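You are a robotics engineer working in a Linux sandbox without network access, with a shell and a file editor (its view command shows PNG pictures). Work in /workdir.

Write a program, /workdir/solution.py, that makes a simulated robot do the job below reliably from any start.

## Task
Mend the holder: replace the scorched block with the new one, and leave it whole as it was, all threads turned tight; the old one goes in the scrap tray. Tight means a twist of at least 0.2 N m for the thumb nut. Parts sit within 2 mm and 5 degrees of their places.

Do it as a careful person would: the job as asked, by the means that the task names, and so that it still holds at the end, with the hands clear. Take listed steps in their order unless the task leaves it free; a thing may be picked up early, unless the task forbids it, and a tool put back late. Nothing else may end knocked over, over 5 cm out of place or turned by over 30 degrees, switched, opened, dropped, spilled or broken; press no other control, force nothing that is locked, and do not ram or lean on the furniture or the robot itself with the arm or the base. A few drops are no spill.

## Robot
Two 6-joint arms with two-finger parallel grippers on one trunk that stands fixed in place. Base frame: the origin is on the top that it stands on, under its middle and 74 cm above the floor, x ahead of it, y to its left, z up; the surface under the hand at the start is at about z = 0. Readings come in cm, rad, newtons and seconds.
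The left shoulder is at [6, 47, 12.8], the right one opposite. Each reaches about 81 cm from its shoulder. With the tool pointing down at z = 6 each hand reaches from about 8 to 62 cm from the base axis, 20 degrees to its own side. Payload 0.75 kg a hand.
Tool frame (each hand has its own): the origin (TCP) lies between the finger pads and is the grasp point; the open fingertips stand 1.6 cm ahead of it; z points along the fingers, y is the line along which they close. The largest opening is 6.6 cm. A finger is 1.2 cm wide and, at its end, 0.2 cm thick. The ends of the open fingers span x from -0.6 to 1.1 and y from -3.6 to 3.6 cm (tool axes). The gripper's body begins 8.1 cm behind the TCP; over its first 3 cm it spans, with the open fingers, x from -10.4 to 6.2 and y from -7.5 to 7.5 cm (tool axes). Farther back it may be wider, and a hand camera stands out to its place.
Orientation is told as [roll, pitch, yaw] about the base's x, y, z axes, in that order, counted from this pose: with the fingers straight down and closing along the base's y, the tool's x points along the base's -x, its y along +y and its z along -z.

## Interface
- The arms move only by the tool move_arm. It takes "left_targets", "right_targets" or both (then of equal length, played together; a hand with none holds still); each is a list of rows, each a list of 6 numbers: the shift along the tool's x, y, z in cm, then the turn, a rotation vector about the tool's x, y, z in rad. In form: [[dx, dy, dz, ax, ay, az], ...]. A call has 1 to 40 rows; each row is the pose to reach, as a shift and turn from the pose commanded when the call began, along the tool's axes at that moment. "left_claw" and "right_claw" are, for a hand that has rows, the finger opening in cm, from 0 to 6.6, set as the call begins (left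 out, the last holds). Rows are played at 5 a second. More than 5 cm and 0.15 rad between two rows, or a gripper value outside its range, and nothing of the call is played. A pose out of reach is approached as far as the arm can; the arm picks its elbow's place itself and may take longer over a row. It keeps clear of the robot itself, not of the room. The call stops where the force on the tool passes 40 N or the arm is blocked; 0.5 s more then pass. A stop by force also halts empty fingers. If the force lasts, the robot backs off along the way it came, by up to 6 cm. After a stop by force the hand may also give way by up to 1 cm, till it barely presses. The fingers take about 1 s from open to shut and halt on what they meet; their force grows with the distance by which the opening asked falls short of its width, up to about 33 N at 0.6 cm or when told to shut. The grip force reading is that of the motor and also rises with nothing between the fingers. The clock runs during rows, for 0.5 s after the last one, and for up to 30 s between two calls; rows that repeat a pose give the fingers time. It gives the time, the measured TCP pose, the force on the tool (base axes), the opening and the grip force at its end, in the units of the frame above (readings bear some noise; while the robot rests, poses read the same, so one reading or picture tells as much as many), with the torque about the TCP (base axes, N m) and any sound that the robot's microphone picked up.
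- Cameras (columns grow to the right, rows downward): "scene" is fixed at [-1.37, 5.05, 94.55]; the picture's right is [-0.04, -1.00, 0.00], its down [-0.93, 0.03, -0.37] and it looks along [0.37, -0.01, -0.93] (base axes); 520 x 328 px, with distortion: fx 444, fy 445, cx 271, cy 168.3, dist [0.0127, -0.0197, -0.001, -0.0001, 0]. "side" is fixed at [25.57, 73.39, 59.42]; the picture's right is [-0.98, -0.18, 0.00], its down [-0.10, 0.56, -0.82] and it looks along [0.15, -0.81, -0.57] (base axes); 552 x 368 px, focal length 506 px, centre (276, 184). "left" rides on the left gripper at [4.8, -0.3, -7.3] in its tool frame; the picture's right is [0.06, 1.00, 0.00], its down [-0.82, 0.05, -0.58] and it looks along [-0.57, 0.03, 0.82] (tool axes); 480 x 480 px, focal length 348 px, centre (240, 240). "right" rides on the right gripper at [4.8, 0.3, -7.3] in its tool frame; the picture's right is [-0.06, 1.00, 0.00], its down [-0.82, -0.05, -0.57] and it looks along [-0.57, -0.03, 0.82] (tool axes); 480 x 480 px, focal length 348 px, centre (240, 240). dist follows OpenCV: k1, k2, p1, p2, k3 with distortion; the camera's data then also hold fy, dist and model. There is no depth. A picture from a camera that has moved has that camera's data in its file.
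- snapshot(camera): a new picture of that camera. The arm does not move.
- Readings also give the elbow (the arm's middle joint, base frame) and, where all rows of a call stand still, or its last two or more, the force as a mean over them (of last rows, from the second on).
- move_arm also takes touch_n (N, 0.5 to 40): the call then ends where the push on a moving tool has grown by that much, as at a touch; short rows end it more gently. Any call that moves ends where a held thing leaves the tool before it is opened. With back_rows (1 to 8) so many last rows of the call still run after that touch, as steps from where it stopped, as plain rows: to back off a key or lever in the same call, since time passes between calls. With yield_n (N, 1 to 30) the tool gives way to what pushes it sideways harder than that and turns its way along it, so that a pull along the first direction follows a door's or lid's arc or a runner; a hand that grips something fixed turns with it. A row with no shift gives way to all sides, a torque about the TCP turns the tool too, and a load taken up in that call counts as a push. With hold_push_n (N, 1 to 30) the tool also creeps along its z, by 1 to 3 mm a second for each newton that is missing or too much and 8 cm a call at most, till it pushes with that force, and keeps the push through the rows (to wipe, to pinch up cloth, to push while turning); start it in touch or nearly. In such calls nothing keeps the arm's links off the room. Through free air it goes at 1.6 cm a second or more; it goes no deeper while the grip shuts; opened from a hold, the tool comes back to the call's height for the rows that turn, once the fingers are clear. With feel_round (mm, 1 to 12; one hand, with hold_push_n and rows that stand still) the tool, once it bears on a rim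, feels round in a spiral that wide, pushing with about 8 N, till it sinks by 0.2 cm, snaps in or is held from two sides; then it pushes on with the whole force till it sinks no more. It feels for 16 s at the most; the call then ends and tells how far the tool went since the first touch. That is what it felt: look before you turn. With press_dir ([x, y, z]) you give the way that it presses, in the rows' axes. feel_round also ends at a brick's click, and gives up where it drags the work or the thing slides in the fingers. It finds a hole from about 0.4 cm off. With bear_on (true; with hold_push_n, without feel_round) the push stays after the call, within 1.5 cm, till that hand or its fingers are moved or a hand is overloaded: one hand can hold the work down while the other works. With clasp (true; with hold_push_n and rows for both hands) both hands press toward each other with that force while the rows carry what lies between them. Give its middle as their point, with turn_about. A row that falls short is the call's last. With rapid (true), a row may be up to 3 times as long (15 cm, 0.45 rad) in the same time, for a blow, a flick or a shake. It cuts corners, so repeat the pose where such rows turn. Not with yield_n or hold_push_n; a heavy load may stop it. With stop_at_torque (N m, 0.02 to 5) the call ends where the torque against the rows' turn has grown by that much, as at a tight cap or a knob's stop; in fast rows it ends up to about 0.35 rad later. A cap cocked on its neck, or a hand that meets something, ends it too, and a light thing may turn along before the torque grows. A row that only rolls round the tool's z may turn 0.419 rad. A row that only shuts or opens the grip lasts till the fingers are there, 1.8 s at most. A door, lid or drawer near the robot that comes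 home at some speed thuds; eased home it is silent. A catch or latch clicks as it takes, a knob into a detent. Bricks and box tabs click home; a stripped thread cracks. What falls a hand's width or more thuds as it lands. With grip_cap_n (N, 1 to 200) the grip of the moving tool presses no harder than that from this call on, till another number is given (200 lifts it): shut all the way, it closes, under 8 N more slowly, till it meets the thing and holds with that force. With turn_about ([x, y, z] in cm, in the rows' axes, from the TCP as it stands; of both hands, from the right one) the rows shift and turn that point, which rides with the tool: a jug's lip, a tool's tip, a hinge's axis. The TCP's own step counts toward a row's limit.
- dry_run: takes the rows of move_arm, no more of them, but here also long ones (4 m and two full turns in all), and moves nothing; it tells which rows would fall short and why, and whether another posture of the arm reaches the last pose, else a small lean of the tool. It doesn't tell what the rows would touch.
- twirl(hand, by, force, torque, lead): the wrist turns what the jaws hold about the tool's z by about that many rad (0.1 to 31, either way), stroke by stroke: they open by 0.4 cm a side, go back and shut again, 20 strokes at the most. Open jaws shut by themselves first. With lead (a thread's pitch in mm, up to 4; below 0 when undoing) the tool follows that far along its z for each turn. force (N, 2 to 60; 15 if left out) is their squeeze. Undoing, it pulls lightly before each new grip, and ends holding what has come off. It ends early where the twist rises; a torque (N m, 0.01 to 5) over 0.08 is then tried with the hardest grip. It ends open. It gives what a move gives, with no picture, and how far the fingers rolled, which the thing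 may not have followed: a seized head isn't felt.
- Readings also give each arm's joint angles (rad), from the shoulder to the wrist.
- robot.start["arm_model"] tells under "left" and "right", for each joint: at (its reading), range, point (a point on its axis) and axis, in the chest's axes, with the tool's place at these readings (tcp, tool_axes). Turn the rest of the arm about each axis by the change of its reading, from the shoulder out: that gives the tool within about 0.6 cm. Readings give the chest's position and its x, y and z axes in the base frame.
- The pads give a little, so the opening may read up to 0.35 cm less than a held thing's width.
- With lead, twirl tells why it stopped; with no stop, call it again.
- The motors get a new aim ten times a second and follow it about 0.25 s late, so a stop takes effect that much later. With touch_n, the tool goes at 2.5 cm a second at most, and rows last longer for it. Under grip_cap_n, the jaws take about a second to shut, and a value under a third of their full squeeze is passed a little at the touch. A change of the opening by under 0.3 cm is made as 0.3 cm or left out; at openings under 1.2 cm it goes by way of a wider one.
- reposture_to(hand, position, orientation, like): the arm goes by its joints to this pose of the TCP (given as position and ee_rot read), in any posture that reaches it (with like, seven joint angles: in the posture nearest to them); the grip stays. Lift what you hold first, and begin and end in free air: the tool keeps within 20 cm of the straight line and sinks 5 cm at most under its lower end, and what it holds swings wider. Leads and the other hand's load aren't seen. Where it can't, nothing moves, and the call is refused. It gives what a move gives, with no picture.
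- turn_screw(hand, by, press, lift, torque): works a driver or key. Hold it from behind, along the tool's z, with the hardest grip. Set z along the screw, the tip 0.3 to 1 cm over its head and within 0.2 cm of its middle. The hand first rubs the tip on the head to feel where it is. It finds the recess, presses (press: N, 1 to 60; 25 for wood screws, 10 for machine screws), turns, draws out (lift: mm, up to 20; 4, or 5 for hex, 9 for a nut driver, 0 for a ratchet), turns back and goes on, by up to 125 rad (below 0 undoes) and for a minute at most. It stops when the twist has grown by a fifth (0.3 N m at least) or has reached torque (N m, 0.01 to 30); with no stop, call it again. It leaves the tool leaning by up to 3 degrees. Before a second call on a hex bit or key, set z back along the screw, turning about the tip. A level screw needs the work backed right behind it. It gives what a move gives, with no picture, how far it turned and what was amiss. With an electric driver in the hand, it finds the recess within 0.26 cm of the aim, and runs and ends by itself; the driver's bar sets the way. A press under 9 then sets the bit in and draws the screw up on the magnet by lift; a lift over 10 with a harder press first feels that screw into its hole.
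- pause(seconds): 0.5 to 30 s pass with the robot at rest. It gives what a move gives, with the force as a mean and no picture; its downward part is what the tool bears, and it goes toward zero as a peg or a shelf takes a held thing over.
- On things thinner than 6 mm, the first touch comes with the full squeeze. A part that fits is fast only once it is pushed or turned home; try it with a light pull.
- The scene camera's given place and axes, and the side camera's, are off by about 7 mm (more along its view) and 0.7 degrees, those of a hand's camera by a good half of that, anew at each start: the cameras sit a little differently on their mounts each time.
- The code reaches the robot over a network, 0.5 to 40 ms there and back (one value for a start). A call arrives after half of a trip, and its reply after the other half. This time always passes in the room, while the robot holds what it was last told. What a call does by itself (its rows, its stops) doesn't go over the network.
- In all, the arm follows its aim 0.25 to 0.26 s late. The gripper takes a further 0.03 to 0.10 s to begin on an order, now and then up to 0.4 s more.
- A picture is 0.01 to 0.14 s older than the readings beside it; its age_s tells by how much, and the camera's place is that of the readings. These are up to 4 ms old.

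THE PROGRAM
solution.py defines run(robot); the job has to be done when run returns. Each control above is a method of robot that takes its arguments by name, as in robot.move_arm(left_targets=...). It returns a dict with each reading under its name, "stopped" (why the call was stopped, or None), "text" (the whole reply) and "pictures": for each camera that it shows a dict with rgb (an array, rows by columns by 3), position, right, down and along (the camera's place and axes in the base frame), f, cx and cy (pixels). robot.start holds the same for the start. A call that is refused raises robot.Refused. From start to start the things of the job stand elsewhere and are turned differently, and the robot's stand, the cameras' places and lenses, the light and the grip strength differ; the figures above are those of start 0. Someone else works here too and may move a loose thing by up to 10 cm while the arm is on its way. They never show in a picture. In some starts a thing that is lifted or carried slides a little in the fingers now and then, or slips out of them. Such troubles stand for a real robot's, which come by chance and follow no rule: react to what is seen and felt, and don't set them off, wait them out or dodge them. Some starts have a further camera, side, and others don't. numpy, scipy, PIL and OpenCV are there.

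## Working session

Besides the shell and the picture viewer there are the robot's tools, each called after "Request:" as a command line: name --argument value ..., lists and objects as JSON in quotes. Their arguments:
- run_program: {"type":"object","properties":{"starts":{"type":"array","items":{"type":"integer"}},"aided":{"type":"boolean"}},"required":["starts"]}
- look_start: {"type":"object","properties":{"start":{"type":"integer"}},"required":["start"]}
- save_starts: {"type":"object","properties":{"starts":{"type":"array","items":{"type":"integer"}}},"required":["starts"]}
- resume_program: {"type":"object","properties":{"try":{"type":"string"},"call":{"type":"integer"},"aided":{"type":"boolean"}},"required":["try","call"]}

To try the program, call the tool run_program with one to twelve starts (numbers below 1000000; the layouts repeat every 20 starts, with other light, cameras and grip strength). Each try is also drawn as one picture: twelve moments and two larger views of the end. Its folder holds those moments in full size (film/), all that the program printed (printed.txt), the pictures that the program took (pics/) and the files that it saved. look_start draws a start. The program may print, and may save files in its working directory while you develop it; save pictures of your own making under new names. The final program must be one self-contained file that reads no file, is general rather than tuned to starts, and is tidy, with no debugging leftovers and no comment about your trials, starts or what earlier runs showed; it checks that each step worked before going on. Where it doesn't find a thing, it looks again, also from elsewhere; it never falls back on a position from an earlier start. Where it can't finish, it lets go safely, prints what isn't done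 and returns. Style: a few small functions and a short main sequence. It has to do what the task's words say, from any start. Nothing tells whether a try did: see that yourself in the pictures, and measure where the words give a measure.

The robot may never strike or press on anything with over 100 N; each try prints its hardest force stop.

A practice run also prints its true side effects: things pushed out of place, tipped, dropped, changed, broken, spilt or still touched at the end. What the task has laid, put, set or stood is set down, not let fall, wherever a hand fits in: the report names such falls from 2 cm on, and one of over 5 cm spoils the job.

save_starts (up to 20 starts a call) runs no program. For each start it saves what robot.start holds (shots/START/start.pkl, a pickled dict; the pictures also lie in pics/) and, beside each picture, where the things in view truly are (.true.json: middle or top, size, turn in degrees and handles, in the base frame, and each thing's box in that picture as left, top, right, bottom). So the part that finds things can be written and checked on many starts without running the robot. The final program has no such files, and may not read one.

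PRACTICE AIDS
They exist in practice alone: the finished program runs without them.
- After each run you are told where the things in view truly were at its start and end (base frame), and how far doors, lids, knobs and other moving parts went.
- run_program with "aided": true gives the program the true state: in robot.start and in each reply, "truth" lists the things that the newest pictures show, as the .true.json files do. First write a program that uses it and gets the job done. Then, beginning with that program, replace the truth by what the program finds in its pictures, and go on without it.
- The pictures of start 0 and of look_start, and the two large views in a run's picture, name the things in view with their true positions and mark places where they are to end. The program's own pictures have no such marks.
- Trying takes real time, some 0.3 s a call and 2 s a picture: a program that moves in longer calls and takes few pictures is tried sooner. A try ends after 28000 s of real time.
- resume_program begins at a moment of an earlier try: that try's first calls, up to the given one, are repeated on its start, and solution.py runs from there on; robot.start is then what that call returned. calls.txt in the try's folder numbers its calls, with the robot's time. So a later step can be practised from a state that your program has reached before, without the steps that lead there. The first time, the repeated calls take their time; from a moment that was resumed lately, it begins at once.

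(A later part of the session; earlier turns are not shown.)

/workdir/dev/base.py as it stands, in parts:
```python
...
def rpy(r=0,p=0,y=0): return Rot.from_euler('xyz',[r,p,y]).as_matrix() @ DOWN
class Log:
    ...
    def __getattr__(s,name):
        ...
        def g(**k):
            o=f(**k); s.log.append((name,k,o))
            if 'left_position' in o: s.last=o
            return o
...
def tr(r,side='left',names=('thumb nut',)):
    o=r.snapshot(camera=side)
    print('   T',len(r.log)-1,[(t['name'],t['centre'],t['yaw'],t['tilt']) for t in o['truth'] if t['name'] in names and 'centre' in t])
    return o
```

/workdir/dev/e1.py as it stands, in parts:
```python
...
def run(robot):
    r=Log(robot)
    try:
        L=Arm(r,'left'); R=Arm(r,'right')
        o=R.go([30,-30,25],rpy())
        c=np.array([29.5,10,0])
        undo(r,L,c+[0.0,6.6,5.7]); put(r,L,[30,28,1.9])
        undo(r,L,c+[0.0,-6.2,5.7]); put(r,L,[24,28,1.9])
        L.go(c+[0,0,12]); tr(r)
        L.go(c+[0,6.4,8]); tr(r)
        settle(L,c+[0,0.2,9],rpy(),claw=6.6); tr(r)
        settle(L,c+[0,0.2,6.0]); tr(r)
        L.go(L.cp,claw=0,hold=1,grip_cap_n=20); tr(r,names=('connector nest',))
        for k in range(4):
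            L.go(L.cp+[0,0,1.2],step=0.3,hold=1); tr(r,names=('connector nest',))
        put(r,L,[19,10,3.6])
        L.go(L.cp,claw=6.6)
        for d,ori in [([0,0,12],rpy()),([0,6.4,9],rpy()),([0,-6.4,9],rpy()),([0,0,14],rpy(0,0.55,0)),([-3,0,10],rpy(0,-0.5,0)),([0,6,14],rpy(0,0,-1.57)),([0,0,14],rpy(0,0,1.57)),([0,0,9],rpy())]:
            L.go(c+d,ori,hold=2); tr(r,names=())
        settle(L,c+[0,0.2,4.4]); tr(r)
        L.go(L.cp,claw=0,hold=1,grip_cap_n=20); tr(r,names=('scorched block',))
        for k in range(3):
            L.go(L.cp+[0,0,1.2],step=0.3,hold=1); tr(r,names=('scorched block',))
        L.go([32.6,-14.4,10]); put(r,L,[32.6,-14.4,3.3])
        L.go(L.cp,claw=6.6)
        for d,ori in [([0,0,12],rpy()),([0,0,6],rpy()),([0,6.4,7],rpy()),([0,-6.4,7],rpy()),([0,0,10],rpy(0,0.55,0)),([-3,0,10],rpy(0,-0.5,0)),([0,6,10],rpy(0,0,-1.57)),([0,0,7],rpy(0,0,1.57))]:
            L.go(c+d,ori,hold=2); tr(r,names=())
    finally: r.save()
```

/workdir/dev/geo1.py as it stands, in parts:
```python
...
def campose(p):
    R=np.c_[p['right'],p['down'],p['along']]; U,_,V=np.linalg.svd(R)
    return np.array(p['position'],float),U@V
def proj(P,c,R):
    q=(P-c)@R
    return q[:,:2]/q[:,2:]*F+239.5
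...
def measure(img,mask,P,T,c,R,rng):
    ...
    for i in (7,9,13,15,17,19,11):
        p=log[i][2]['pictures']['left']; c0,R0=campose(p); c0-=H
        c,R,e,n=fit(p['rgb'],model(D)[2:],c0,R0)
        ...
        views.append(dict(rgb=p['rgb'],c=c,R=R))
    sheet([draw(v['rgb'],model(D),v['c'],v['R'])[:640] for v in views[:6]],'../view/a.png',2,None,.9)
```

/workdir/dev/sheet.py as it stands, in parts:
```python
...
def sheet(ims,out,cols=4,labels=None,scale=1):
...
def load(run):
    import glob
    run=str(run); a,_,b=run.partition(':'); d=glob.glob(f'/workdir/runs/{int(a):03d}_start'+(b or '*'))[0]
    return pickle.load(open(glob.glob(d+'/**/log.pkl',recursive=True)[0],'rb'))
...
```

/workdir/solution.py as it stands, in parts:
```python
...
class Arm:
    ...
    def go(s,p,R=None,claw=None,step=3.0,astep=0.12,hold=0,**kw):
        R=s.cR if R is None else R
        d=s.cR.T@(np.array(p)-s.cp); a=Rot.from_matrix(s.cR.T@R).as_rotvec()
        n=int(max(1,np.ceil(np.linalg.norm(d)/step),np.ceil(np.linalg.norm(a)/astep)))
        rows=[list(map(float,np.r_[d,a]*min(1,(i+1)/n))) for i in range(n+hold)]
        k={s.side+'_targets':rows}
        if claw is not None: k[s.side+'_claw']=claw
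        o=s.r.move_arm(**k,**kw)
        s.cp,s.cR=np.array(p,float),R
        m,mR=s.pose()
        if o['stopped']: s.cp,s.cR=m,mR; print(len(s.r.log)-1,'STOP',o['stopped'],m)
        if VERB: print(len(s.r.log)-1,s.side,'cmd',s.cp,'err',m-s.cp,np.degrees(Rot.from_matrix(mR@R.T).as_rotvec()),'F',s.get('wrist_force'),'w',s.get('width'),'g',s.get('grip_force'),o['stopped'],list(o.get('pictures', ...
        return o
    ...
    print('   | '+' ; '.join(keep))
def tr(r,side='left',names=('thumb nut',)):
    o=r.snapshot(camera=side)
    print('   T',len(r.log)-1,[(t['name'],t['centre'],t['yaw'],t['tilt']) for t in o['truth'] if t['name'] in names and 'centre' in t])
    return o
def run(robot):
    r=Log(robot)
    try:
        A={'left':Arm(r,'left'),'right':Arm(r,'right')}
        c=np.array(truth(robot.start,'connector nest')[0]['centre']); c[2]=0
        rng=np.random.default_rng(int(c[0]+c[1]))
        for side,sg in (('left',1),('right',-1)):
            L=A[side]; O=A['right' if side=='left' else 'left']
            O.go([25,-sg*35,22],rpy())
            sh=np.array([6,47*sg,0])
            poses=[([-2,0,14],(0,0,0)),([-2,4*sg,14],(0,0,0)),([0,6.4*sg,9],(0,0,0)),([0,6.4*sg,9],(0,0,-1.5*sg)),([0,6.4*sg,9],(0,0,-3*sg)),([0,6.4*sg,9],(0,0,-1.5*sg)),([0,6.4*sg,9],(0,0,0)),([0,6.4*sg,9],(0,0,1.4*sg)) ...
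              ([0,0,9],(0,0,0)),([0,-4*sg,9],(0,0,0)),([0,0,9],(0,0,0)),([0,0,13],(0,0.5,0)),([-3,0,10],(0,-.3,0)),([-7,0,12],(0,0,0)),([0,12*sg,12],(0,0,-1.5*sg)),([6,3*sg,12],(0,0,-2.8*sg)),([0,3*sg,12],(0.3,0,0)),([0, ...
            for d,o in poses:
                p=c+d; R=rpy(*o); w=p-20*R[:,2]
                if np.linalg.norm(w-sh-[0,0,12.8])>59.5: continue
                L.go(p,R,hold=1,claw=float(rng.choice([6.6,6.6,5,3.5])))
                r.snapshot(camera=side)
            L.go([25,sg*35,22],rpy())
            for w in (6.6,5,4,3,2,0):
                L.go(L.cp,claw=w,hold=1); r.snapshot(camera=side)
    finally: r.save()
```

View /workdir/view/a.png

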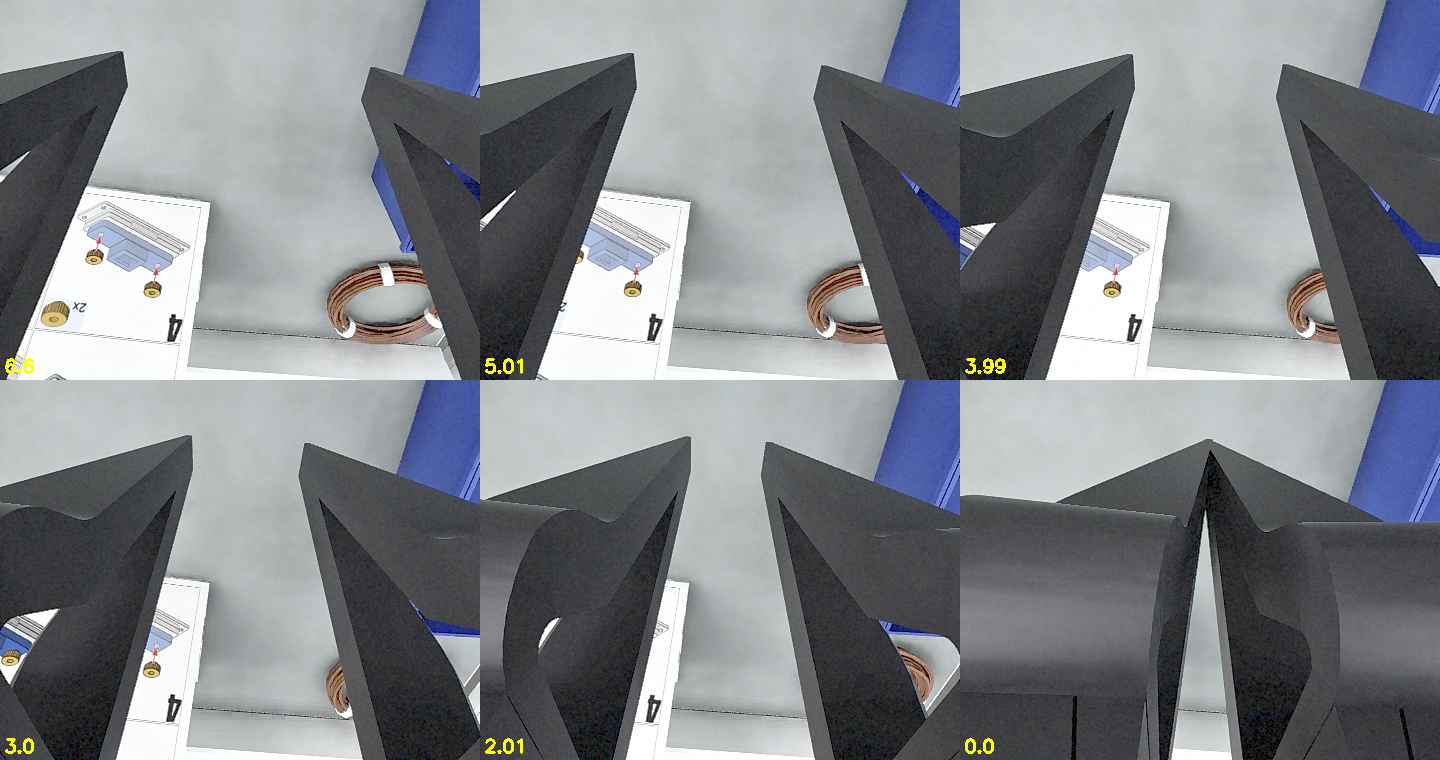

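```bash
cd /workdir/dev; cat > fing.py <<'E'
from geo1 import *
from base import rpy
cal={(7,'left'):[.43,-.27,-.45,.2,-.3,-.1],(7,'right'):[.44,-.15,.04,.4,.2,.1],(10,'left'):[-.38,-.15,0,.1,-.1,0],(10,'right'):[.22,-.15,-.31,.3,0,0],
(12,'left'):[.39,-.38,-.21,.1,.2,.2],(12,'right'):[.36,.33,-.29,.1,.1,0],(18,'left'):[.07,-.59,-.25,-.1,0,0],(18,'right'):[.18,-.72,-.56,.1,.3,.2]}
keys=list(cal); views=[]
for st in (7,10,12,18):
    log=load(f'5:{st}')
    for i,(n,k,o) in enumerate(log):
        if n!='snapshot': continue
        s=k['camera']; rd=log[i-1][2]
        if rd[s+'_position'][2]<20 or rd[s+'_width']<2.5: continue
        p=o['pictures'][s]; c,R=campose(p); T=rpy(*rd[s+'_ee_rot'])
        views.append(dict(k=keys.index((st,s)),w=rd[s+'_width'],c=(c-rd[s+'_position'])@T,R=T.T@R,img=cv2.GaussianBlur(np.minimum(p['rgb'].max(2),90).astype(np.float32),(0,0),.7)[...,None],rgb=p['rgb']))
for s in(0,1): print(np.mean([v['c'] for v in views if v['k']%2==s],0),np.mean([v['R'] for v in views if v['k']%2==s],0).round(4))
V=np.array([[1.1,1.3,-.5],[.6,.2,1.6],[.6,0,1.6],[-.6,0,1.6],[-.9,.1,-2]])
X=np.array([np.r_[cal[k][:3],np.radians(cal[k][3:])] for k in keys]); X0=X.copy()
def outline(V,w):
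    P=[];T=[]
    for sg in(1,-1):
        Q=(V+[0,w/2,0])*[1,sg,1]
        for a,n in((0,14),(1,1),(2,8),(3,16)):
            t=(np.arange(n)+1)/(n+1); P.append(Q[a]+t[:,None]*(Q[a+1]-Q[a])); T.append(np.tile((Q[a+1]-Q[a])/np.linalg.norm(Q[a+1]-Q[a]),(n,1)))
    return np.vstack(P),np.vstack(T)
cam=lambda v,X:(v['c']+X[v['k'],:3],v['R']@Rot.from_rotvec(X[v['k'],3:]).as_matrix())
for rng in(20,14,8,5,3,2,2):
    obs=[measure(v['img'],np.zeros((480,480),bool),*outline(V,v['w']),*cam(v,X),rng) for v in views]
    def un(x):
        V1=V+x[:15].reshape(5,3); V1[0,2]=V[0,2]; V1[4,2]=V[4,2]; V1[1:4,2]=V1[2,2]; V1[1,0]=V1[2,0]; V1[1,1]=V1[2,1]+.15
        return V1,X+x[15:].reshape(-1,6)
    def res(x):
        V1,X1=un(x)
        return np.concatenate([((proj(outline(V1,v['w'])[0],*cam(v,X1))-m)*n).sum(1)*w for v,(m,n,w) in zip(views,obs)]+[x[:15]*.5,((X1-X0)*[20,20,5,200,200,200]).ravel()])
    s=least_squares(res,np.zeros(15+48),loss='cauchy',f_scale=rng/3,max_nfev=15); V,X=un(s.x)
print(V,np.median(np.abs(s.fun))); print(np.c_[(X-X0)[:,:3],np.degrees((X-X0)[:,3:])].round(2))
ims=[]
for v in views[::7][:4]:
    im=cv2.resize((255*(v['rgb']/255.)**.6).astype(np.uint8),None,fx=2,fy=2)
    for u in (proj(outline(V,v['w'])[0],*cam(v,X))+.5)*2-.5: cv2.circle(im,tuple(np.int32(u.round())),1,(255,0,0),-1)
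    ims.append(im[250:650,80:880])
sheet(ims,'../view/a.png',2,None,.8)
E
python3 fing.py
```

```text
[ 4.769 -0.265 -7.243] [[ 0.059 -0.817 -0.574]
 [ 0.998  0.048  0.035]
 [-0.    -0.575  0.818]]
[ 4.765  0.272 -7.304] [[-0.06  -0.817 -0.574]
 [ 0.998 -0.05  -0.034]
 [-0.001 -0.575  0.819]]
[[ 1.268  1.103 -0.5  ]
 [ 0.828  0.166  1.658]
 [ 0.828  0.016  1.658]
 [-0.16   0.014  1.658]
 [-1.506  0.391 -2.   ]] 0.13729583254315272
[[-0.07  0.02 -0.16  0.03 -0.11 -0.14]
 [ 0.01 -0.02  0.01 -0.01 -0.14 -0.08]
 [ 0.07 -0.04 -0.01  0.04  0.09 -0.24]
 [-0.    0.1   0.16 -0.05 -0.21  0.11]
 [-0.09 -0.09 -0.01 -0.01  0.41 -0.16]
 [ 0.02 -0.05 -0.01  0.03 -0.13 -0.19]
 [ 0.11 -0.   -0.05 -0.06  0.03  0.07]
 [-0.03  0.18  0.11  0.01 -0.55  0.26]]
```

View /workdir/view/a.png

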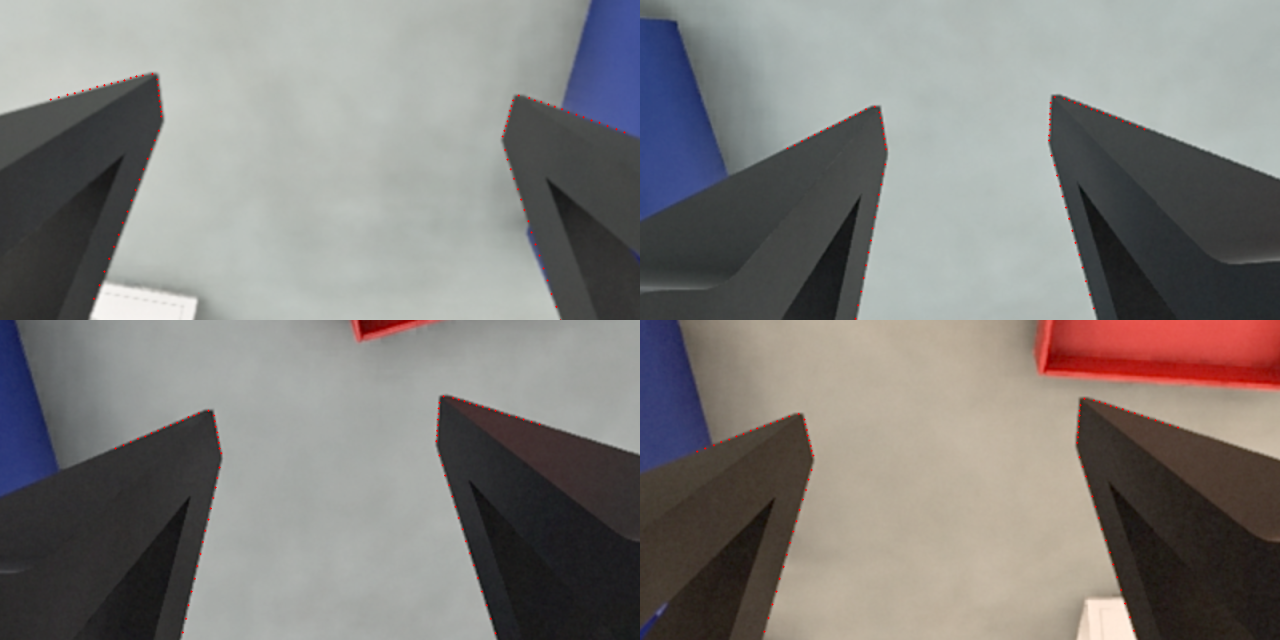

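```bash
cd /workdir/dev; cat > fric.py <<'E'
from geo1 import *
from base import rpy
import sys
def fk(m,q,chest):
    R=np.eye(3); t=np.zeros(3); ax=[];pt=[]
    for a,p,d in zip(np.array(m['axis']),np.array(m['point']),np.array(q)-m['at']):
        ax.append(R@a); pt.append(R@p+t+chest)
        Q=Rot.from_rotvec(a*d).as_matrix(); t=t+R@(p-Q@p); R=R@Q
    return R@m['tcp']+t+chest,R@np.array(m['tool_axes']).T,np.array(ax),np.array(pt)
idx=[0,1,3,4,5,6]
for st in (7,10,12,18):
  log=load(f'5:{st}'); S=log[0][2]
  for s in('left','right'):
    cp=np.array(S[s+'_position']); cR=rpy(*S[s+'_ee_rot']); q0=np.array(S[s+'_joint angles']); E=[];DQ=[];fe=[]
    for n,k,o in log[1:]:
        if n!='move_arm' or s+'_targets' not in k: continue
        r=np.array(k[s+'_targets'][-1]); cp=cp+cR@r[:3]; cR=cR@Rot.from_rotvec(r[3:]).as_matrix()
        q=np.array(o[s+'_joint angles']); p=np.array(o[s+'_position']); R=rpy(*o[s+'_ee_rot'])
        pf,_,ax,pt=fk(S['arm_model'][s],q,np.array(S['chest position'])); fe.append(pf-p)
        J=np.c_[np.cross(ax,p-pt),ax][idx].T
        E.append(np.linalg.solve(J,np.r_[cp-p,Rot.from_matrix(cR@R.T).as_rotvec()])); DQ.append((q-q0)[idx]); q0=q
    E=np.array(E)*1e3;DQ=np.array(DQ)
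    print(st,s,'fk err',np.abs(fe).max(0).round(2),' | '.join('%5.1f(%.1f) %5.1f(%.1f)'%(np.median(E[DQ[:,j]>.02,j]),np.std(E[DQ[:,j]>.02,j]),np.median(E[DQ[:,j]<-.02,j]),np.std(E[DQ[:,j]<-.02,j])) for j in range(6)))
E
python3 fric.py 2>/dev/null
```

```text
7 left fk err [0.08 0.07 0.07]   0.4(1.2)  -3.6(7.8) |   8.0(5.9) -12.8(8.7) |  -0.0(7.8) -14.6(8.6) |   9.0(2.2)   3.0(8.4) |   6.4(5.9)   1.6(5.3) |   5.9(1.1)  -6.6(6.0)
7 right fk err [0.05 0.05 0.07]   2.7(1.6)  -4.2(1.5) |  -1.9(4.2) -23.3(11.5) |  12.4(6.1)  -1.6(7.2) |  10.0(4.7)   7.2(0.9) |  -1.5(2.0)  -5.5(5.6) |   4.0(2.6)  -4.1(3.9)
10 left fk err [0.08 0.06 0.06]   1.4(1.8)  -3.8(1.3) |   4.5(3.8) -15.5(8.2) |   8.1(5.4)  -9.3(5.6) |  12.6(2.3)   6.0(6.7) |   1.1(3.0)  -1.5(3.5) |   2.0(2.2)  -9.3(3.7)
10 right fk err [0.08 0.03 0.06]   3.6(1.9)  -4.5(3.4) |   2.8(4.0) -15.1(8.1) |   7.0(4.3)  -7.8(6.8) |  10.2(4.2)   9.4(1.5) |  -2.1(2.8)  -1.0(5.2) |   4.1(2.6)  -8.7(4.6)
12 left fk err [0.06 0.06 0.08]   3.2(2.1)  -5.0(2.0) |   5.5(5.0) -16.2(9.5) |   7.2(6.4)  -9.3(9.3) |   8.4(0.4)   0.7(7.4) |   1.4(4.9)  -4.0(4.5) |   3.6(2.6)  -9.4(2.9)
12 right fk err [0.06 0.05 0.06]   2.3(1.0)  -3.2(4.9) |  -1.0(6.3) -17.0(9.5) |  11.9(6.2)  -1.8(11.5) |   8.6(7.5)   1.8(2.9) |   0.0(8.0)  -5.0(6.8) |   8.3(2.8)  -6.8(5.9)
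18 left fk err [0.05 0.06 0.09]   2.7(1.9)  -4.8(7.0) |   3.2(4.9) -14.5(9.3) |   5.5(6.0)  -3.5(9.3) |  10.5(1.1)   4.5(8.3) |  -0.0(6.8)  -4.4(5.1) |   6.6(2.1)  -6.0(6.8)
18 right fk err [0.09 0.05 0.07]   4.0(1.5)  -8.2(3.4) |   1.1(1.2) -19.1(9.1) |   8.9(3.4)  -1.0(2.8) |  11.5(6.4)   6.0(0.2) |  -4.0(2.8)  -3.1(4.3) |   1.2(3.5) -10.9(3.9)
```

```bash
mkdir -p /workdir/src; cd /workdir/src; cat > 10_head.py <<'E'
"""Mend the test holder: swap its scorched block for the new one.

Lengths are in cm and poses are 4 x 4 matrices in the base frame. Each arm first
calibrates itself on the holder, by fitting the holder's edges in its hand camera.
"""
import itertools

import cv2
import numpy as np
from scipy.optimize import least_squares
from scipy.spatial.transform import Rotation


class Trouble(Exception):
    """A step did not work out."""


# ---------------------------------------------------------------- poses

def pose(place=(0, 0, 0), turn=(0, 0, 0)):
    """The pose with this origin, turned by this rotation vector."""
    T = np.eye(4)
    T[:3, :3], T[:3, 3] = cv2.Rodrigues(np.array(turn, float))[0], place
    return T


def spin(angle):
    return pose(turn=(0, 0, angle))


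def inv(T):
    return np.linalg.inv(T)


def carried(T, points):
    return points @ T[:3, :3].T + T[:3, 3]


def twist(T):
    """A pose as six numbers: origin and rotation vector."""
    return np.r_[T[:3, 3], Rotation.from_matrix(T[:3, :3]).as_rotvec()]


def nudged(T, step):
    """T shifted, and turned about its own origin, along the outer axes."""
    out = pose(turn=step[3:]) @ T
    out[:3, 3] = T[:3, 3] + step[:3]
    return out


def gap(target, T):
    """The nudge that takes T to the target."""
    return np.r_[target[:3, 3] - T[:3, 3], twist(target @ inv(T))[3:]]


def raised(T, dz):
    return pose((0, 0, dz)) @ T


def heading(T):
    return np.arctan2(T[1, 0], T[0, 0])


def norm(v):
    return np.linalg.norm(v, axis=-1)


DOWN = pose(turn=(0, np.pi, 0))


E
cat > 20_shapes.py <<'E'
# ---------------------------------------------------------------- what the parts look like

def box(size_x, size_y, radius, foot, top, x=0.0, y=0.0):
    """An upright box with rounded corners; a full radius makes it a cylinder."""
    return np.array([size_x / 2 - radius, size_y / 2 - radius, radius, foot, top, x, y])


def rim(solid, z, step=0.16):
    """Points round a box at height z, and the outward normals there."""
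    half, radius, centre = solid[:2], solid[2], solid[5:]
    points, normals = [], []
    for k, out in enumerate(np.array([[1, 0], [0, 1], [-1, 0], [0, -1]])):
        along = np.array([-out[1], out[0]])
        for share in spread(2 * half[1 - k % 2], step):
            points.append((out + along * (2 * share - 1)) * half + out * radius)
            normals.append(out)
        for angle in spread(radius * np.pi / 2, step) * np.pi / 2:
            normals.append(out * np.cos(angle) + along * np.sin(angle))
            points.append((out + along) * half + normals[-1] * radius)
    return np.c_[points + centre, np.full(len(points), z)], np.c_[normals, np.zeros(len(points))]


def spread(length, step):
    count = int(round(length / step))
    return (np.arange(count) + 0.5) / max(count, 1)


class Shape:
    """A thing made of boxes. Marks are further edges on it, each the top rim of a box."""

    def __init__(self, solids, marks=(), feet=True):
        self.solids, self.marks, self.feet = list(solids), list(marks), feet
        rims = [rim(s, s[4]) for s in self.solids + self.marks]
        rims += [rim(s, s[3]) for s in self.solids if feet]
        self.points, normals = (np.vstack(part) for part in zip(*rims))
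        self.tangents = np.cross((0, 0, 1), normals)

    def holds(self, points):
        inside = np.zeros(points.shape[:-1], bool)
        for s in self.solids:
            out = np.abs(points[..., :2] - s[5:]) - s[:2]
            depth = norm(np.maximum(out, 0)) + np.minimum(out.max(-1), 0) - s[2]
            inside |= (depth < -0.005) & (points[..., 2] > s[3] + 0.005) & (points[..., 2] < s[4] - 0.005)
        return inside

    def hides(self, points, eye):
        rays = (eye - points) / norm(eye - points)[:, None]
        return self.holds(points[:, None] + rays[:, None] * np.arange(0.1, 7, 0.2)[:, None]).any(1)

    def edges(self, eye):
        """Points and directions of the edges seen from the eye, upright outlines included."""
        points, tangents = [self.points], [self.tangents]
        for s in self.solids:
            ring = rim(s, 0, 0.04)[0]
            rays = ring - eye
            bearing = np.angle((rays[:, 0] + 1j * rays[:, 1]) / complex(*(s[5:] - eye[:2])))
            heights = s[3] + spread(s[4] - s[3], 0.16)[1:-1] * (s[4] - s[3])
            for corner in ring[[bearing.argmin(), bearing.argmax()]] if np.ptp(bearing) < 3 else ():
                points.append(corner + np.outer(heights, (0, 0, 1)))
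                tangents.append(np.tile((0.0, 0.0, 1.0), (len(heights), 1)))
        points, tangents = np.vstack(points), np.vstack(tangents)
        seen = ~self.hides(points, eye)
        return points[seen], tangents[seen]


class Fingers:
    """The outline of both fingers in the tool frame, as the hand camera sees it."""
    CORNERS = np.array([[1.268, 1.103, -0.5], [0.828, 0.166, 1.658], [0.828, 0.016, 1.658],
                        [-0.16, 0.014, 1.658], [-1.506, 0.391, -2.0]])

    def __init__(self, width):
        self.chains = [(self.CORNERS + (0, width / 2, 0)) * (1, side, 1) for side in (1, -1)]

    def edges(self, eye):
        runs = [(a, b - a) for chain in self.chains for a, b in zip(chain, chain[1:])]
        points = [a + np.outer(spread(norm(d), 0.1), d) for a, d in runs]
        return np.vstack(points), np.vstack([np.tile(d / norm(d), (len(p), 1)) for (_, d), p in zip(runs, points)])


# The holder's frame lies on the table with y along the holder; a part's frame lies under its middle.
STUD_Y, BASE_TOP, PLATE_TOP, POCKET_FLOOR = 6.4, 2.4, 3.8, 1.4
BASE_BOXES = [box(7.17, 20.09, 0.57, 0, 0.49), box(6.35, 16.32, 0.36, 0.49, BASE_TOP)]
NEST = Shape([box(4.4, 16, 0.62, 0, 1.4), box(4.4, 5.2, 0.34, 1.4, 3.6)], [box(2.35, 3.1, 0, 0, 3.6)])
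NUT = Shape([box(2.66, 2.66, 1.33, 0.4, 1.6)], [box(0.86, 0.86, 0.43, 0, 1.6)])
BLOCK = Shape([box(2.6, 3.6, 0.1, 0, 2.4)])


def shifted(boxes, y, z):
    return [b + (0, 0, 0, z, z, 0, y) for b in boxes]


def holder_shape(nest=True, nuts=(-STUD_Y, STUD_Y)):
    parts = [(NEST, 0, BASE_TOP)] * nest + [(NUT, y, PLATE_TOP) for y in nuts]
    return Shape(BASE_BOXES + [b for part, y, z in parts for b in shifted(part.solids, y, z)],
                 [b for part, y, z in parts for b in shifted(part.marks, y, z)], feet=False)


E
cat > 30_vision.py <<'E'
# ---------------------------------------------------------------- fitting shapes to hand pictures

def camera_pose(picture):
    T = pose(picture["position"])
    T[:3, :3] = Rotation.from_matrix(np.c_[picture["right"], picture["down"], picture["along"]]).as_matrix()
    return T


class View:
    """One hand picture. Poses passed to it are in the camera's frame."""

    def __init__(self, picture):
        self.rgb, self.focal = picture["rgb"], picture["f"]
        self.centre = np.array([picture["cx"], picture["cy"]]) - 0.5
        lab = cv2.cvtColor(self.rgb.astype(np.float32) / 255, cv2.COLOR_RGB2Lab)
        self.lab = cv2.GaussianBlur(lab * np.float32([2.2, 1.5, 1.5]), (0, 0), 0.7)
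        self.free = np.zeros(self.rgb.shape[:2], np.uint8)
        self.free[4:-4, 4:-4] = 1

    def pixels(self, points):
        return points[..., :2] / np.maximum(points[..., 2:], 0.5) * self.focal + self.centre

    def cover(self, outline, margin=5):
        """Leave out the part of the picture within this outline."""
        outline = [np.int32(np.round(outline))]
        cv2.fillPoly(self.free, outline, 0)
        cv2.polylines(self.free, outline, True, 0, 2 * margin)

    def cover_fingers(self, tool, width):
        for chain in Fingers(width).chains:
            p = self.pixels(carried(tool, chain))
            outer, inner = p[1] + 6 * (p[0] - p[1]), p[3] + 4 * (p[4] - p[3])
            self.cover(np.vstack([outer, p[1:4], inner, (outer[0], inner[1])]))

    def outline(self, shape, T):
        """The shape's visible edge points, their pixels and the edges' normals in the picture."""
        points, tangents = shape.edges(inv(T)[:3, 3])
        pixels = self.pixels(carried(T, points))
        run = self.pixels(carried(T, points + 0.02 * tangents)) - pixels
        return points, pixels, np.c_[run[:, 1], -run[:, 0]] / (norm(run)[:, None] + 1e-9)

    def is_free(self, pixels):
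        column, row = np.clip(np.int32(np.round(pixels)), 0, np.array(self.free.shape[::-1]) - 1).T
        return self.free[row, column] > 0

    def nearest_edges(self, pixels, normals, reach):
        """How far along each normal the strongest edge lies, and a weight for it."""
        steps = np.arange(-reach - 1.5, reach + 1.6, 0.5)
        along = normals[:, None, None, ::-1] * (1, -1) * np.array([-2.0, 0.0, 2.0])[:, None]
        grid = pixels[:, None, None] + normals[:, None, None] * steps[:, None, None] + along
        colours = cv2.remap(self.lab, grid.reshape(len(pixels), -1, 2).astype(np.float32), None, cv2.INTER_LINEAR,
                            borderMode=cv2.BORDER_REPLICATE).reshape(len(pixels), len(steps), 3, 3).mean(2)
        slope, steps = norm(colours[:, 4:] - colours[:, :-4]), steps[2:-2]
        peaks = (slope[:, 1:-1] >= slope[:, :-2]) & (slope[:, 1:-1] >= slope[:, 2:])
        best = np.argmax(peaks * (np.sqrt(slope) * np.exp(-0.5 * (steps / reach) ** 2))[:, 1:-1], 1) + 1
        before, peak, after = (slope[np.arange(len(best)), best + k] for k in (-1, 0, 1))
        offsets = steps[best] + np.clip(0.25 * (before - after) / np.minimum(before - 2 * peak + after, -1e-6), -0.5, 0.5)
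        usable = peaks.any(1) & (peak > 5) & self.is_free(pixels + normals * offsets[:, None])
        return offsets, usable * np.minimum(peak / 20, 1)

    def fit(self, shape, guess, doubt, reaches=(8, 6, 4, 3, 2, 2)):
        """Refine a pose whose covariance, in the shape's own axes, is doubt.

        Gives the pose, the information that the picture holds on it, and the share of edges that match.
        """
        T, prior = guess, inv(doubt)
        for reach in reaches:
            points, pixels, normals = self.outline(shape, T)
            free = self.is_free(pixels)
            if free.sum() < 15:
                return guess, np.zeros((6, 6)), 0.0
            points, pixels, normals = points[free], pixels[free], normals[free]
            offsets, weights = self.nearest_edges(pixels, normals, reach)
            q = carried(T, points)
            pull = np.c_[normals, -(normals * q[:, :2]).sum(1) / q[:, 2]] * self.focal / q[:, 2:] @ T[:3, :3]
            J, step, drift = np.c_[pull, np.cross(points, pull)], np.zeros(6), twist(inv(guess) @ T)
            for _ in range(5):
                misses = offsets - J @ step
                trust = weights / (1 + (4 * misses / reach) ** 2) / (1 + reach / 2) ** 2
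                information = J.T @ (J * trust[:, None])
                step = np.linalg.solve(information + prior, J.T @ (trust * offsets) - prior @ drift)
            T = T @ pose(step[:3], step[3:])
        return T, information, np.mean((weights > 0) & (np.abs(misses) < 1))

    def search(self, shape, guesses, reach):
        """Slide each guess over the picture by up to reach pixels; give the one whose edges match best."""
        smooth = cv2.GaussianBlur(self.lab, (0, 0), 1.6)
        gx, gy = cv2.Sobel(smooth, -1, 1, 0) / 8, cv2.Sobel(smooth, -1, 0, 1) / 8
        across = [norm(gx * np.cos(a) + gy * np.sin(a)) for a in np.arange(8) * np.pi / 8]
        maps = [np.pad(np.clip(across[k] - across[k - 4], 0, 5) * self.free, 2 * reach) for k in range(8)]
        size, found = 2 * reach + 1, []
        for T in guesses:
            _, pixels, normals = self.outline(shape, T)
            slants = np.int32(np.round(np.arctan2(normals[:, 1], normals[:, 0]) * 8 / np.pi)) % 8
            score = np.zeros((size, size), np.float32)
            for (x, y), k in zip(np.int32(np.round(pixels)) + reach, slants):
                if 0 <= min(x, y) and max(x, y) + size <= len(maps[k]):
                    score += maps[k][y:y + size, x:x + size]
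            shift = np.array(cv2.minMaxLoc(score)[3]) - reach
            middle = np.median(pixels, 0) - self.centre
            swing = Rotation.align_vectors([np.r_[middle + shift, self.focal]], [np.r_[middle, self.focal]])[0]
            found.append((score.max() / np.sqrt(len(pixels)), pose(turn=swing.as_rotvec()) @ T))
        return max(found, key=lambda f: f[0])[1]


def doubt(*sigmas):
    """A covariance from three sigmas in cm and three in degrees."""
    return np.diag(np.r_[sigmas[:3], np.radians(sigmas[3:])] ** 2)


def root(information):
    values, axes = np.linalg.eigh(information)
    return np.sqrt(np.maximum(values, 0))[:, None] * axes.T


E
cat > 40_arm.py <<'E'
# ---------------------------------------------------------------- one arm

class Arm:
    """Moves one arm by its true tool pose, which differs from the reading by the calibrated errors."""
    JOINTS = [0, 1, 3, 4, 5, 6]
    # Expected size of the errors: camera mount (shift, turn), joint zeros, shift of the whole arm.
    SIGMAS = np.r_[[0.5] * 3, np.radians([0.4, 0.4, 0.4, 3, 0.6, 0.7, 3, 3, 3]), 2.0, 2.0, 0.4]
    SLACK = doubt(0.025, 0.025, 0.025, 0.12, 0.12, 0.12)

    def __init__(self, robot, side):
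        self.robot, self.side, self.reply = robot, side, robot.start
        model = robot.start["arm_model"][side]
        self.zero, self.limits, self.axes, self.pivots = (
            np.array(model[key])[self.JOINTS] for key in ("at", "range", "axis", "point"))
        self.pivots = self.pivots + robot.start["chest position"]
        self.zero_pose = pose(np.add(model["tcp"], robot.start["chest position"]))
        self.zero_pose[:3, :3] = Rotation.from_matrix(np.transpose(model["tool_axes"])).as_matrix()
        self.command = self.reading()
        self.given_mount = inv(self.reading()) @ camera_pose(robot.start["pictures"][side])
        self.errors, self.covariance = np.zeros(15), np.diag(self.SIGMAS ** 2)
        self.sightings = []

    def get(self, name):
        return np.array(self.reply[f"{self.side}_{name}"])

    def joints(self):
        return self.get("joint angles")[self.JOINTS]

    def reading(self):
        return pose(self.get("position"), Rotation.from_euler("xyz", self.get("ee_rot")).as_rotvec()) @ DOWN

    def forward(self, joints):
        """The tool pose at these joint angles, and its Jacobian."""
        T, axes, pivots = np.eye(4), [], []
        for axis, pivot, angle in zip(self.axes, self.pivots, joints - self.zero):
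            axes.append(T[:3, :3] @ axis)
            pivots.append(carried(T, pivot))
            turn = pose(turn=axis * angle)
            turn[:3, 3] = pivot - turn[:3, :3] @ pivot
            T = T @ turn
        T = T @ self.zero_pose
        return T, np.c_[np.cross(axes, T[:3, 3] - pivots), axes].T

    def inverse(self, target):
        """Joint angles for a tool pose, or None if it lies too near the arm's limits."""
        joints = self.zero.copy()
        for _ in range(25):
            T, J = self.forward(joints)
            miss = gap(target, T)
            if np.abs(miss).max() < 1e-3:
                joints[5] = (joints[5] + np.pi) % (2 * np.pi) - np.pi
                room = np.minimum(joints - self.limits[:, 0], self.limits[:, 1] - joints)
                return joints if (room > (0.1, 0.1, 0.3, 1.5, 0.1, 0.15)).all() and joints[4] > 0.25 else None
            step = np.linalg.lstsq(J, miss, rcond=1e-4)[0]
            joints += step * np.r_[[min(1, 0.5 / np.abs(step[:5]).max())] * 5, 1]
        return None

    def offset(self, joints, errors):
        """The nudge from the read tool pose to the true one."""
        T, J = self.forward(joints)
        sag = np.zeros(6)
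        sag[2] = 0.021 - 0.00093 * (J[2, 2] - J[2, 4]) * -1
        return gap(self.forward(joints + errors[6:12] + sag)[0], T) + np.r_[errors[12:], 0, 0, 0]

    def tool(self):
        return nudged(self.reading(), self.offset(self.joints(), self.errors))

    def mount(self, errors=None):
        errors = self.errors if errors is None else errors
        return nudged(self.given_mount, errors[:6])

    # -- seeing

    def look(self, fingers=True):
        """A picture with the fingers masked, and the camera's true pose."""
        view = View(self.robot.snapshot(camera=self.side)["pictures"][self.side])
        if fingers:
            view.cover_fingers(inv(self.mount()), self.get("width"))
        return view, self.tool() @ self.mount()

    def learn(self, view, shape, predict, reach=0):
        """Fit a shape whose pose in the camera is predict(errors), and update the errors from it."""
        guess, steps = predict(self.errors), np.diag(self.SIGMAS) * 0.01
        J = np.transpose([twist(inv(guess) @ predict(self.errors + step)) / step.max() for step in steps])
        covariance = J @ self.covariance @ J.T + self.SLACK
        if reach:
            guess = view.search(shape, [guess @ spin(a) for a in np.radians(np.arange(-12, 13, 2))], reach)
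        seen, information, match = view.fit(shape, guess, covariance * 2)
        if match < 0.45:
            return False
        information = inv(inv(information + np.eye(6) * 1e-3) + self.SLACK)
        self.sightings.append((predict, inv(seen), root(information)))

        def misses(scaled):
            return np.concatenate([scaled] + [weight @ twist(back @ expected(scaled * self.SIGMAS))
                                              for expected, back, weight in self.sightings])
        best = least_squares(misses, self.errors / self.SIGMAS, loss="soft_l1", f_scale=2, max_nfev=8)
        self.errors = best.x * self.SIGMAS
        self.covariance = inv(best.jac.T @ best.jac) * np.outer(self.SIGMAS, self.SIGMAS)
        return True

    def learn_mount(self):
        view, _ = self.look(fingers=False)
        return self.learn(view, Fingers(self.get("width")), lambda errors: inv(self.mount(errors)), reach=50)

    def learn_from(self, shape, place, reach=0):
        reading, joints = self.reading(), self.joints()
        return self.learn(self.look()[0], shape, lambda errors: inv(
            nudged(reading, self.offset(joints, errors)) @ self.mount(errors)) @ place, reach)

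    # -- moving

    def play(self, rows, claw=None, **options):
        """Play rows of move_arm and keep track of the commanded pose; gives the reason of a stop."""
        rows = np.array(rows, float)
        if claw is not None:
            options[f"{self.side}_claw"] = float(claw)
        self.reply = self.robot.move_arm(**{f"{self.side}_targets": rows.tolist()}, **options)
        stopped, last = self.reply["stopped"], rows[-1]
        if not stopped:
            self.command = self.command @ pose(last[:3], last[3:])
        elif "row's line" in stopped and norm(last[:3]) > 0.05 and norm(last[3:]) < 0.05:
            share = (inv(self.command) @ self.reading())[:3, 3] @ last[:3] / (last[:3] @ last[:3])
            self.command = self.command @ pose(last[:3] * share, last[3:] * np.clip(share, 0, 1))
        else:
            self.command = self.reading()
        return stopped

    def send(self, command, pace=3.0, **options):
        """Move the commanded pose in a straight line, by pace cm a row."""
        way = twist(inv(self.command) @ command)
        count = int(np.clip(np.ceil(max(norm(way[:3]) / pace, norm(way[3:]) / 0.13)), 1, 40))
        return self.play(np.outer(np.arange(1, count + 1) / count, way), **options)

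    def shift(self, step, **options):
        return self.send(nudged(self.command, np.r_[step, 0, 0, 0][:6]), **options)

    def roll(self, angle, sink=0.0, pace=0.4, **options):
        """Turn about the tool's z; positive turns are clockwise seen from above."""
        count = int(np.clip(np.ceil(abs(angle) / pace), 1, 40))
        return self.play(np.outer(np.arange(1, count + 1) / count, (0, 0, sink, 0, 0, angle)), **options)

    def jaws(self, width, force=200):
        return self.play([np.zeros(6)], width, grip_cap_n=force)

    def go(self, target, **options):
        """Go to a true tool pose, to within the joints' friction."""
        joints = self.inverse(target)
        joints = self.joints() if joints is None else joints
        command = nudged(target, -self.offset(joints, self.errors))
        wind = (joints - self.joints())[5] * np.sign(self.axes[5] @ self.zero_pose[:3, 2])
        if abs(wind) > 1.5:
            stopped = self.roll(wind)
            if stopped:
                return stopped
        return self.send(command, **options)

    def settle(self, target, within=0.04, tries=7):
        """Work against the joints' friction until the tool is at the target; gives the reason of a stop."""
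        boost, before = np.ones(6), None
        for _ in range(tries):
            miss = gap(target, self.tool())
            if norm(miss[:3] * (1, 1, 0.5)) < within and norm(miss[3:]) < within / 7:
                break
            J = self.forward(self.joints())[1]
            need = np.linalg.solve(J, miss)
            if before is not None:
                boost = np.where(need * np.sign(before) > 0.7 * np.abs(before), np.minimum(boost * 2, 4), 1)
            before = need
            stopped = self.shift(J @ (0.9 * need + np.clip((boost - 1) * need, -0.004, 0.004)))
            if stopped:
                return stopped
        return None


E
cat > ../dev/foot.py <<'E'

# ======== development only
import pickle, sys, time, traceback
np.set_printoptions(precision=2, suppress=True, linewidth=170)
class Log:
    def __init__(s, robot):
        s.r=robot; s.start=robot.start; s.Refused=robot.Refused; s.log=[('start',{},robot.start)]; s.notes=[]
    def __getattr__(s,name):
        f=getattr(s.r,name)
        def g(**k):
            o=f(**k); s.log.append((name,k,o))
            if o.get('stopped'): say('STOP',o['stopped'][:110])
            return o
        return g
    def save(s):
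        pickle.dump(s.log,open('log.pkl','wb')); pickle.dump(s.notes,open('notes.pkl','wb'))
LOG=None
def say(*a): print('[%d]'%(len(LOG.log)-1),*a)
def mmdeg(v): return np.r_[v[:3]*10,np.degrees(v[3:])].round(1)
def true_things(name):
    for n,k,o in LOG.log[::-1]:
        t=[t for t in o.get('truth',[]) if t['name']==name and 'centre' in t]
        if t: return t
    return []
def true_pose(t): return pose((*t['centre'][:2],t['foot_top_z'][0]),(0,0,np.radians(t['yaw']+90)))
_fit=View.fit
def _fit2(s,shape,guess,d,*a,**k):
    out=_fit(s,shape,guess,d,*a,**k)
    LOG.notes.append(('fit',len(LOG.log)-1,s.outline(shape,out[0])[1],out[2],out[0],guess))
    return out
View.fit=_fit2
_run=run
def run(robot):
    global LOG
    LOG=Log(robot)
    try: _run(LOG)
    finally: LOG.save()
E
cat > ../dev/e3.py <<'E'
def calibrate(arm,H):
    sg=1 if arm.side=='left' else -1
    say('mount',arm.learn_mount(),mmdeg(arm.errors[:6]))
    for k,(p,yaw,lean) in enumerate([((-2,2*sg,14),0,0),((0,9*sg,12),-1.5*sg,0),((3,3*sg,12),-2.8*sg,0),((-1,0,9.5),0,0),((0,3*sg,13),0,0.45)]):
        T=H@pose(p,(0,0,yaw))@pose(turn=(0,lean,0))@DOWN
        arm.go(T); t0=time.time(); before=arm.tool()
        ok=arm.learn_from(holder_shape(),H,reach=80 if k==0 else 20 if k<3 else 0)
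        say('cal',ok,round(LOG.notes[-1][3],2),mmdeg(gap(arm.tool(),before)),round(time.time()-t0,1))
    say(arm.errors[:3],np.degrees(arm.errors[3:12]),arm.errors[12:])
def fine(arm,T,**k):
    n=len(LOG.log); arm.settle(T,**k); say('settle',len(LOG.log)-n,mmdeg(gap(T,arm.tool())))
def snap(arm,name=None):
    v,c=arm.look(); LOG.notes.append(('cam',len(LOG.log)-1,c,arm.tool(),float(arm.get('width'))))
    say('snap',[(t['centre'],t['yaw'],t['tilt']) for t in true_things(name)])
def tryundo(arm,H,y):
    T=H@pose((0,y,5.8))@DOWN
    arm.go(raised(T,3),claw=3.6); fine(arm,raised(T,3)); arm.shift((0,0,-2.5)); fine(arm,T); snap(arm)
    sg=np.sign(arm.axes[5]@arm.zero_pose[:3,2])
    for k in range(11):
        arm.roll(2.6-arm.joints()[5]*sg)
        d=gap(raised(T,0.105*k),arm.tool()); arm.shift(d[:3]*0.8)
        arm.jaws(0,20); arm.roll(-5.2,-0.103)
        a=arm.tool()[:3,3]; f=arm.get('wrist_force')
        arm.shift((0,0,0.9),pace=.45); b=arm.tool()[:3,3]
        say('stroke',k,d[:3],a-T[:3,3],f,'pull',b-a,arm.get('wrist_force'),arm.get('width'))
        if k>3: snap(arm,'thumb nut')
        if b[2]-a[2]>0.3: break
        arm.shift((0,0,-0.9)); arm.jaws(3.6)
    arm.shift((0,0,2),pace=.5); snap(arm,'thumb nut'); snap(arm)
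def put(arm,p,z,opening):
    T=pose(p)@DOWN
    arm.go(raised(T,9)); arm.go(raised(T,z+1)); fine(arm,raised(T,z+.5),within=.1); snap(arm)
    arm.shift((0,0,-1.5),pace=.3,touch_n=3); say('down',arm.tool()[:3,3],arm.get('wrist_force')); arm.jaws(opening); snap(arm); arm.shift((0,0,3)); snap(arm); arm.go(raised(T,9)); snap(arm)
def tour(arm,H,z):
    for p,yaw,lean in [((0,0,z+4),0,0),((0,0,z),0,0),((0,6.4,z),0,0),((0,0,z+3),0,.5),((-3,0,z+1),0,-.5),((0,6,z+2),-1.5,0),((0,0,z),1.4,0)]:
        arm.go(H@pose(p,(0,0,yaw))@pose(turn=(0,lean,0))@DOWN,claw=6.6); snap(arm)
def run(robot):
    L,R=Arm(robot,'left'),Arm(robot,'right')
    H=true_pose(true_things('connector nest')[0]); H[2,3]=0
    R.go(pose((25,-45,22))@DOWN); L.go(pose((25,30,22))@DOWN)
    calibrate(L,H)
    tryundo(L,H,6.4); put(L,H[:3,3]+(2,18,0),2.1,3.6)
    tryundo(L,H,-6.4); put(L,H[:3,3]+(-4,18,0),2.1,3.6)
    tour(L,H,9)
    T=H@pose((0,0,5.8))@DOWN
    L.go(raised(T,3),claw=6.6); fine(L,raised(T,3)); L.shift((0,0,-2.5)); fine(L,T); L.jaws(0,25); snap(L)
    for k in range(3): L.shift((0,0,1.3),pace=.4); say(L.tool()[:3,3],L.get('wrist_force')); snap(L,'connector nest')
    put(L,H[:3,3]+(-10,4,0),3.4,6.6)
    tour(L,H,9)
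    T=H@pose((0,0,4.4))@DOWN
    L.go(raised(T,3),claw=5); fine(L,raised(T,3)); L.shift((0,0,-2.5)); fine(L,T); L.jaws(0,25); snap(L)
    for k in range(3): L.shift((0,0,1.3),pace=.4); say(L.tool()[:3,3],L.get('wrist_force')); snap(L,'scorched block')
    put(L,H[:3,3]+(9,9,0),3.0,5)
    tour(L,H,7.5)
E
cd ..; cat src/[1-4]*.py dev/e3.py dev/foot.py > solution.py; cd dev; python3 - <<'E'
import sys; sys.path.insert(0,'..')
import solution as S, pickle, numpy as np
class R: start=pickle.load(open('../shots/0/start.pkl','rb'))
for s in('left','right'):
    a=S.Arm(R,s); T,J=a.forward(a.joints()); print(J[2,2]-J[2,4], a.offset(a.joints(),a.errors), a.inverse(S.pose((30,5,6))@S.DOWN),a.inverse(S.pose((30,5,6),(0,0,2))@S.DOWN))
    from fric import fk
E
```

```text
-29.416400740599247 [ 0.06 -0.07  0.18 -0.   -0.    0.  ] [1.05 0.52 1.39 0.   1.23 1.05] None
7 left fk err [0.08 0.07 0.07]   0.4(1.2)  -3.6(7.8) |   8.0(5.9) -12.8(8.7) |  -0.0(7.8) -14.6(8.6) |   9.0(2.2)   3.0(8.4) |   6.4(5.9)   1.6(5.3) |   5.9(1.1)  -6.6(6.0)
7 right fk err [0.05 0.05 0.07]   2.7(1.6)  -4.2(1.5) |  -1.9(4.2) -23.3(11.5) |  12.4(6.1)  -1.6(7.2) |  10.0(4.7)   7.2(0.9) |  -1.5(2.0)  -5.5(5.6) |   4.0(2.6)  -4.1(3.9)
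10 left fk err [0.08 0.06 0.06]   1.4(1.8)  -3.8(1.3) |   4.5(3.8) -15.5(8.2) |   8.1(5.4)  -9.3(5.6) |  12.6(2.3)   6.0(6.7) |   1.1(3.0)  -1.5(3.5) |   2.0(2.2)  -9.3(3.7)
10 right fk err [0.08 0.03 0.06]   3.6(1.9)  -4.5(3.4) |   2.8(4.0) -15.1(8.1) |   7.0(4.3)  -7.8(6.8) |  10.2(4.2)   9.4(1.5) |  -2.1(2.8)  -1.0(5.2) |   4.1(2.6)  -8.7(4.6)
12 left fk err [0.06 0.06 0.08]   3.2(2.1)  -5.0(2.0) |   5.5(5.0) -16.2(9.5) |   7.2(6.4)  -9.3(9.3) |   8.4(0.4)   0.7(7.4) |   1.4(4.9)  -4.0(4.5) |   3.6(2.6)  -9.4(2.9)
12 right fk err [0.06 0.05 0.06]   2.3(1.0)  -3.2(4.9) |  -1.0(6.3) -17.0(9.5) |  11.9(6.2)  -1.8(11.5) |   8.6(7.5)   1.8(2.9) |   0.0(8.0)  -5.0(6.8) |   8.3(2.8)  -6.8(5.9)
18 left fk err [0.05 0.06 0.09]   2.7(1.9)  -4.8(7.0) |   3.2(4.9) -14.5(9.3) |   5.5(6.0)  -3.5(9.3) |  10.5(1.1)   4.5(8.3) |  -0.0(6.8)  -4.4(5.1) |   6.6(2.1)  -6.0(6.8)
18 right fk err [0.09 0.05 0.07]   4.0(1.5)  -8.2(3.4) |   1.1(1.2) -19.1(9.1) |   8.9(3.4)  -1.0(2.8) |  11.5(6.4)   6.0(0.2) |  -4.0(2.8)  -3.1(4.3) |   1.2(3.5) -10.9(3.9)
-29.731190719453945 [ 0.063  0.085  0.195  0.005 -0.004 -0.   ] [1.138 0.907 0.684 0.001 1.551 1.138] [ 1.139  0.907  0.684 -0.001  1.551 -0.862]
```

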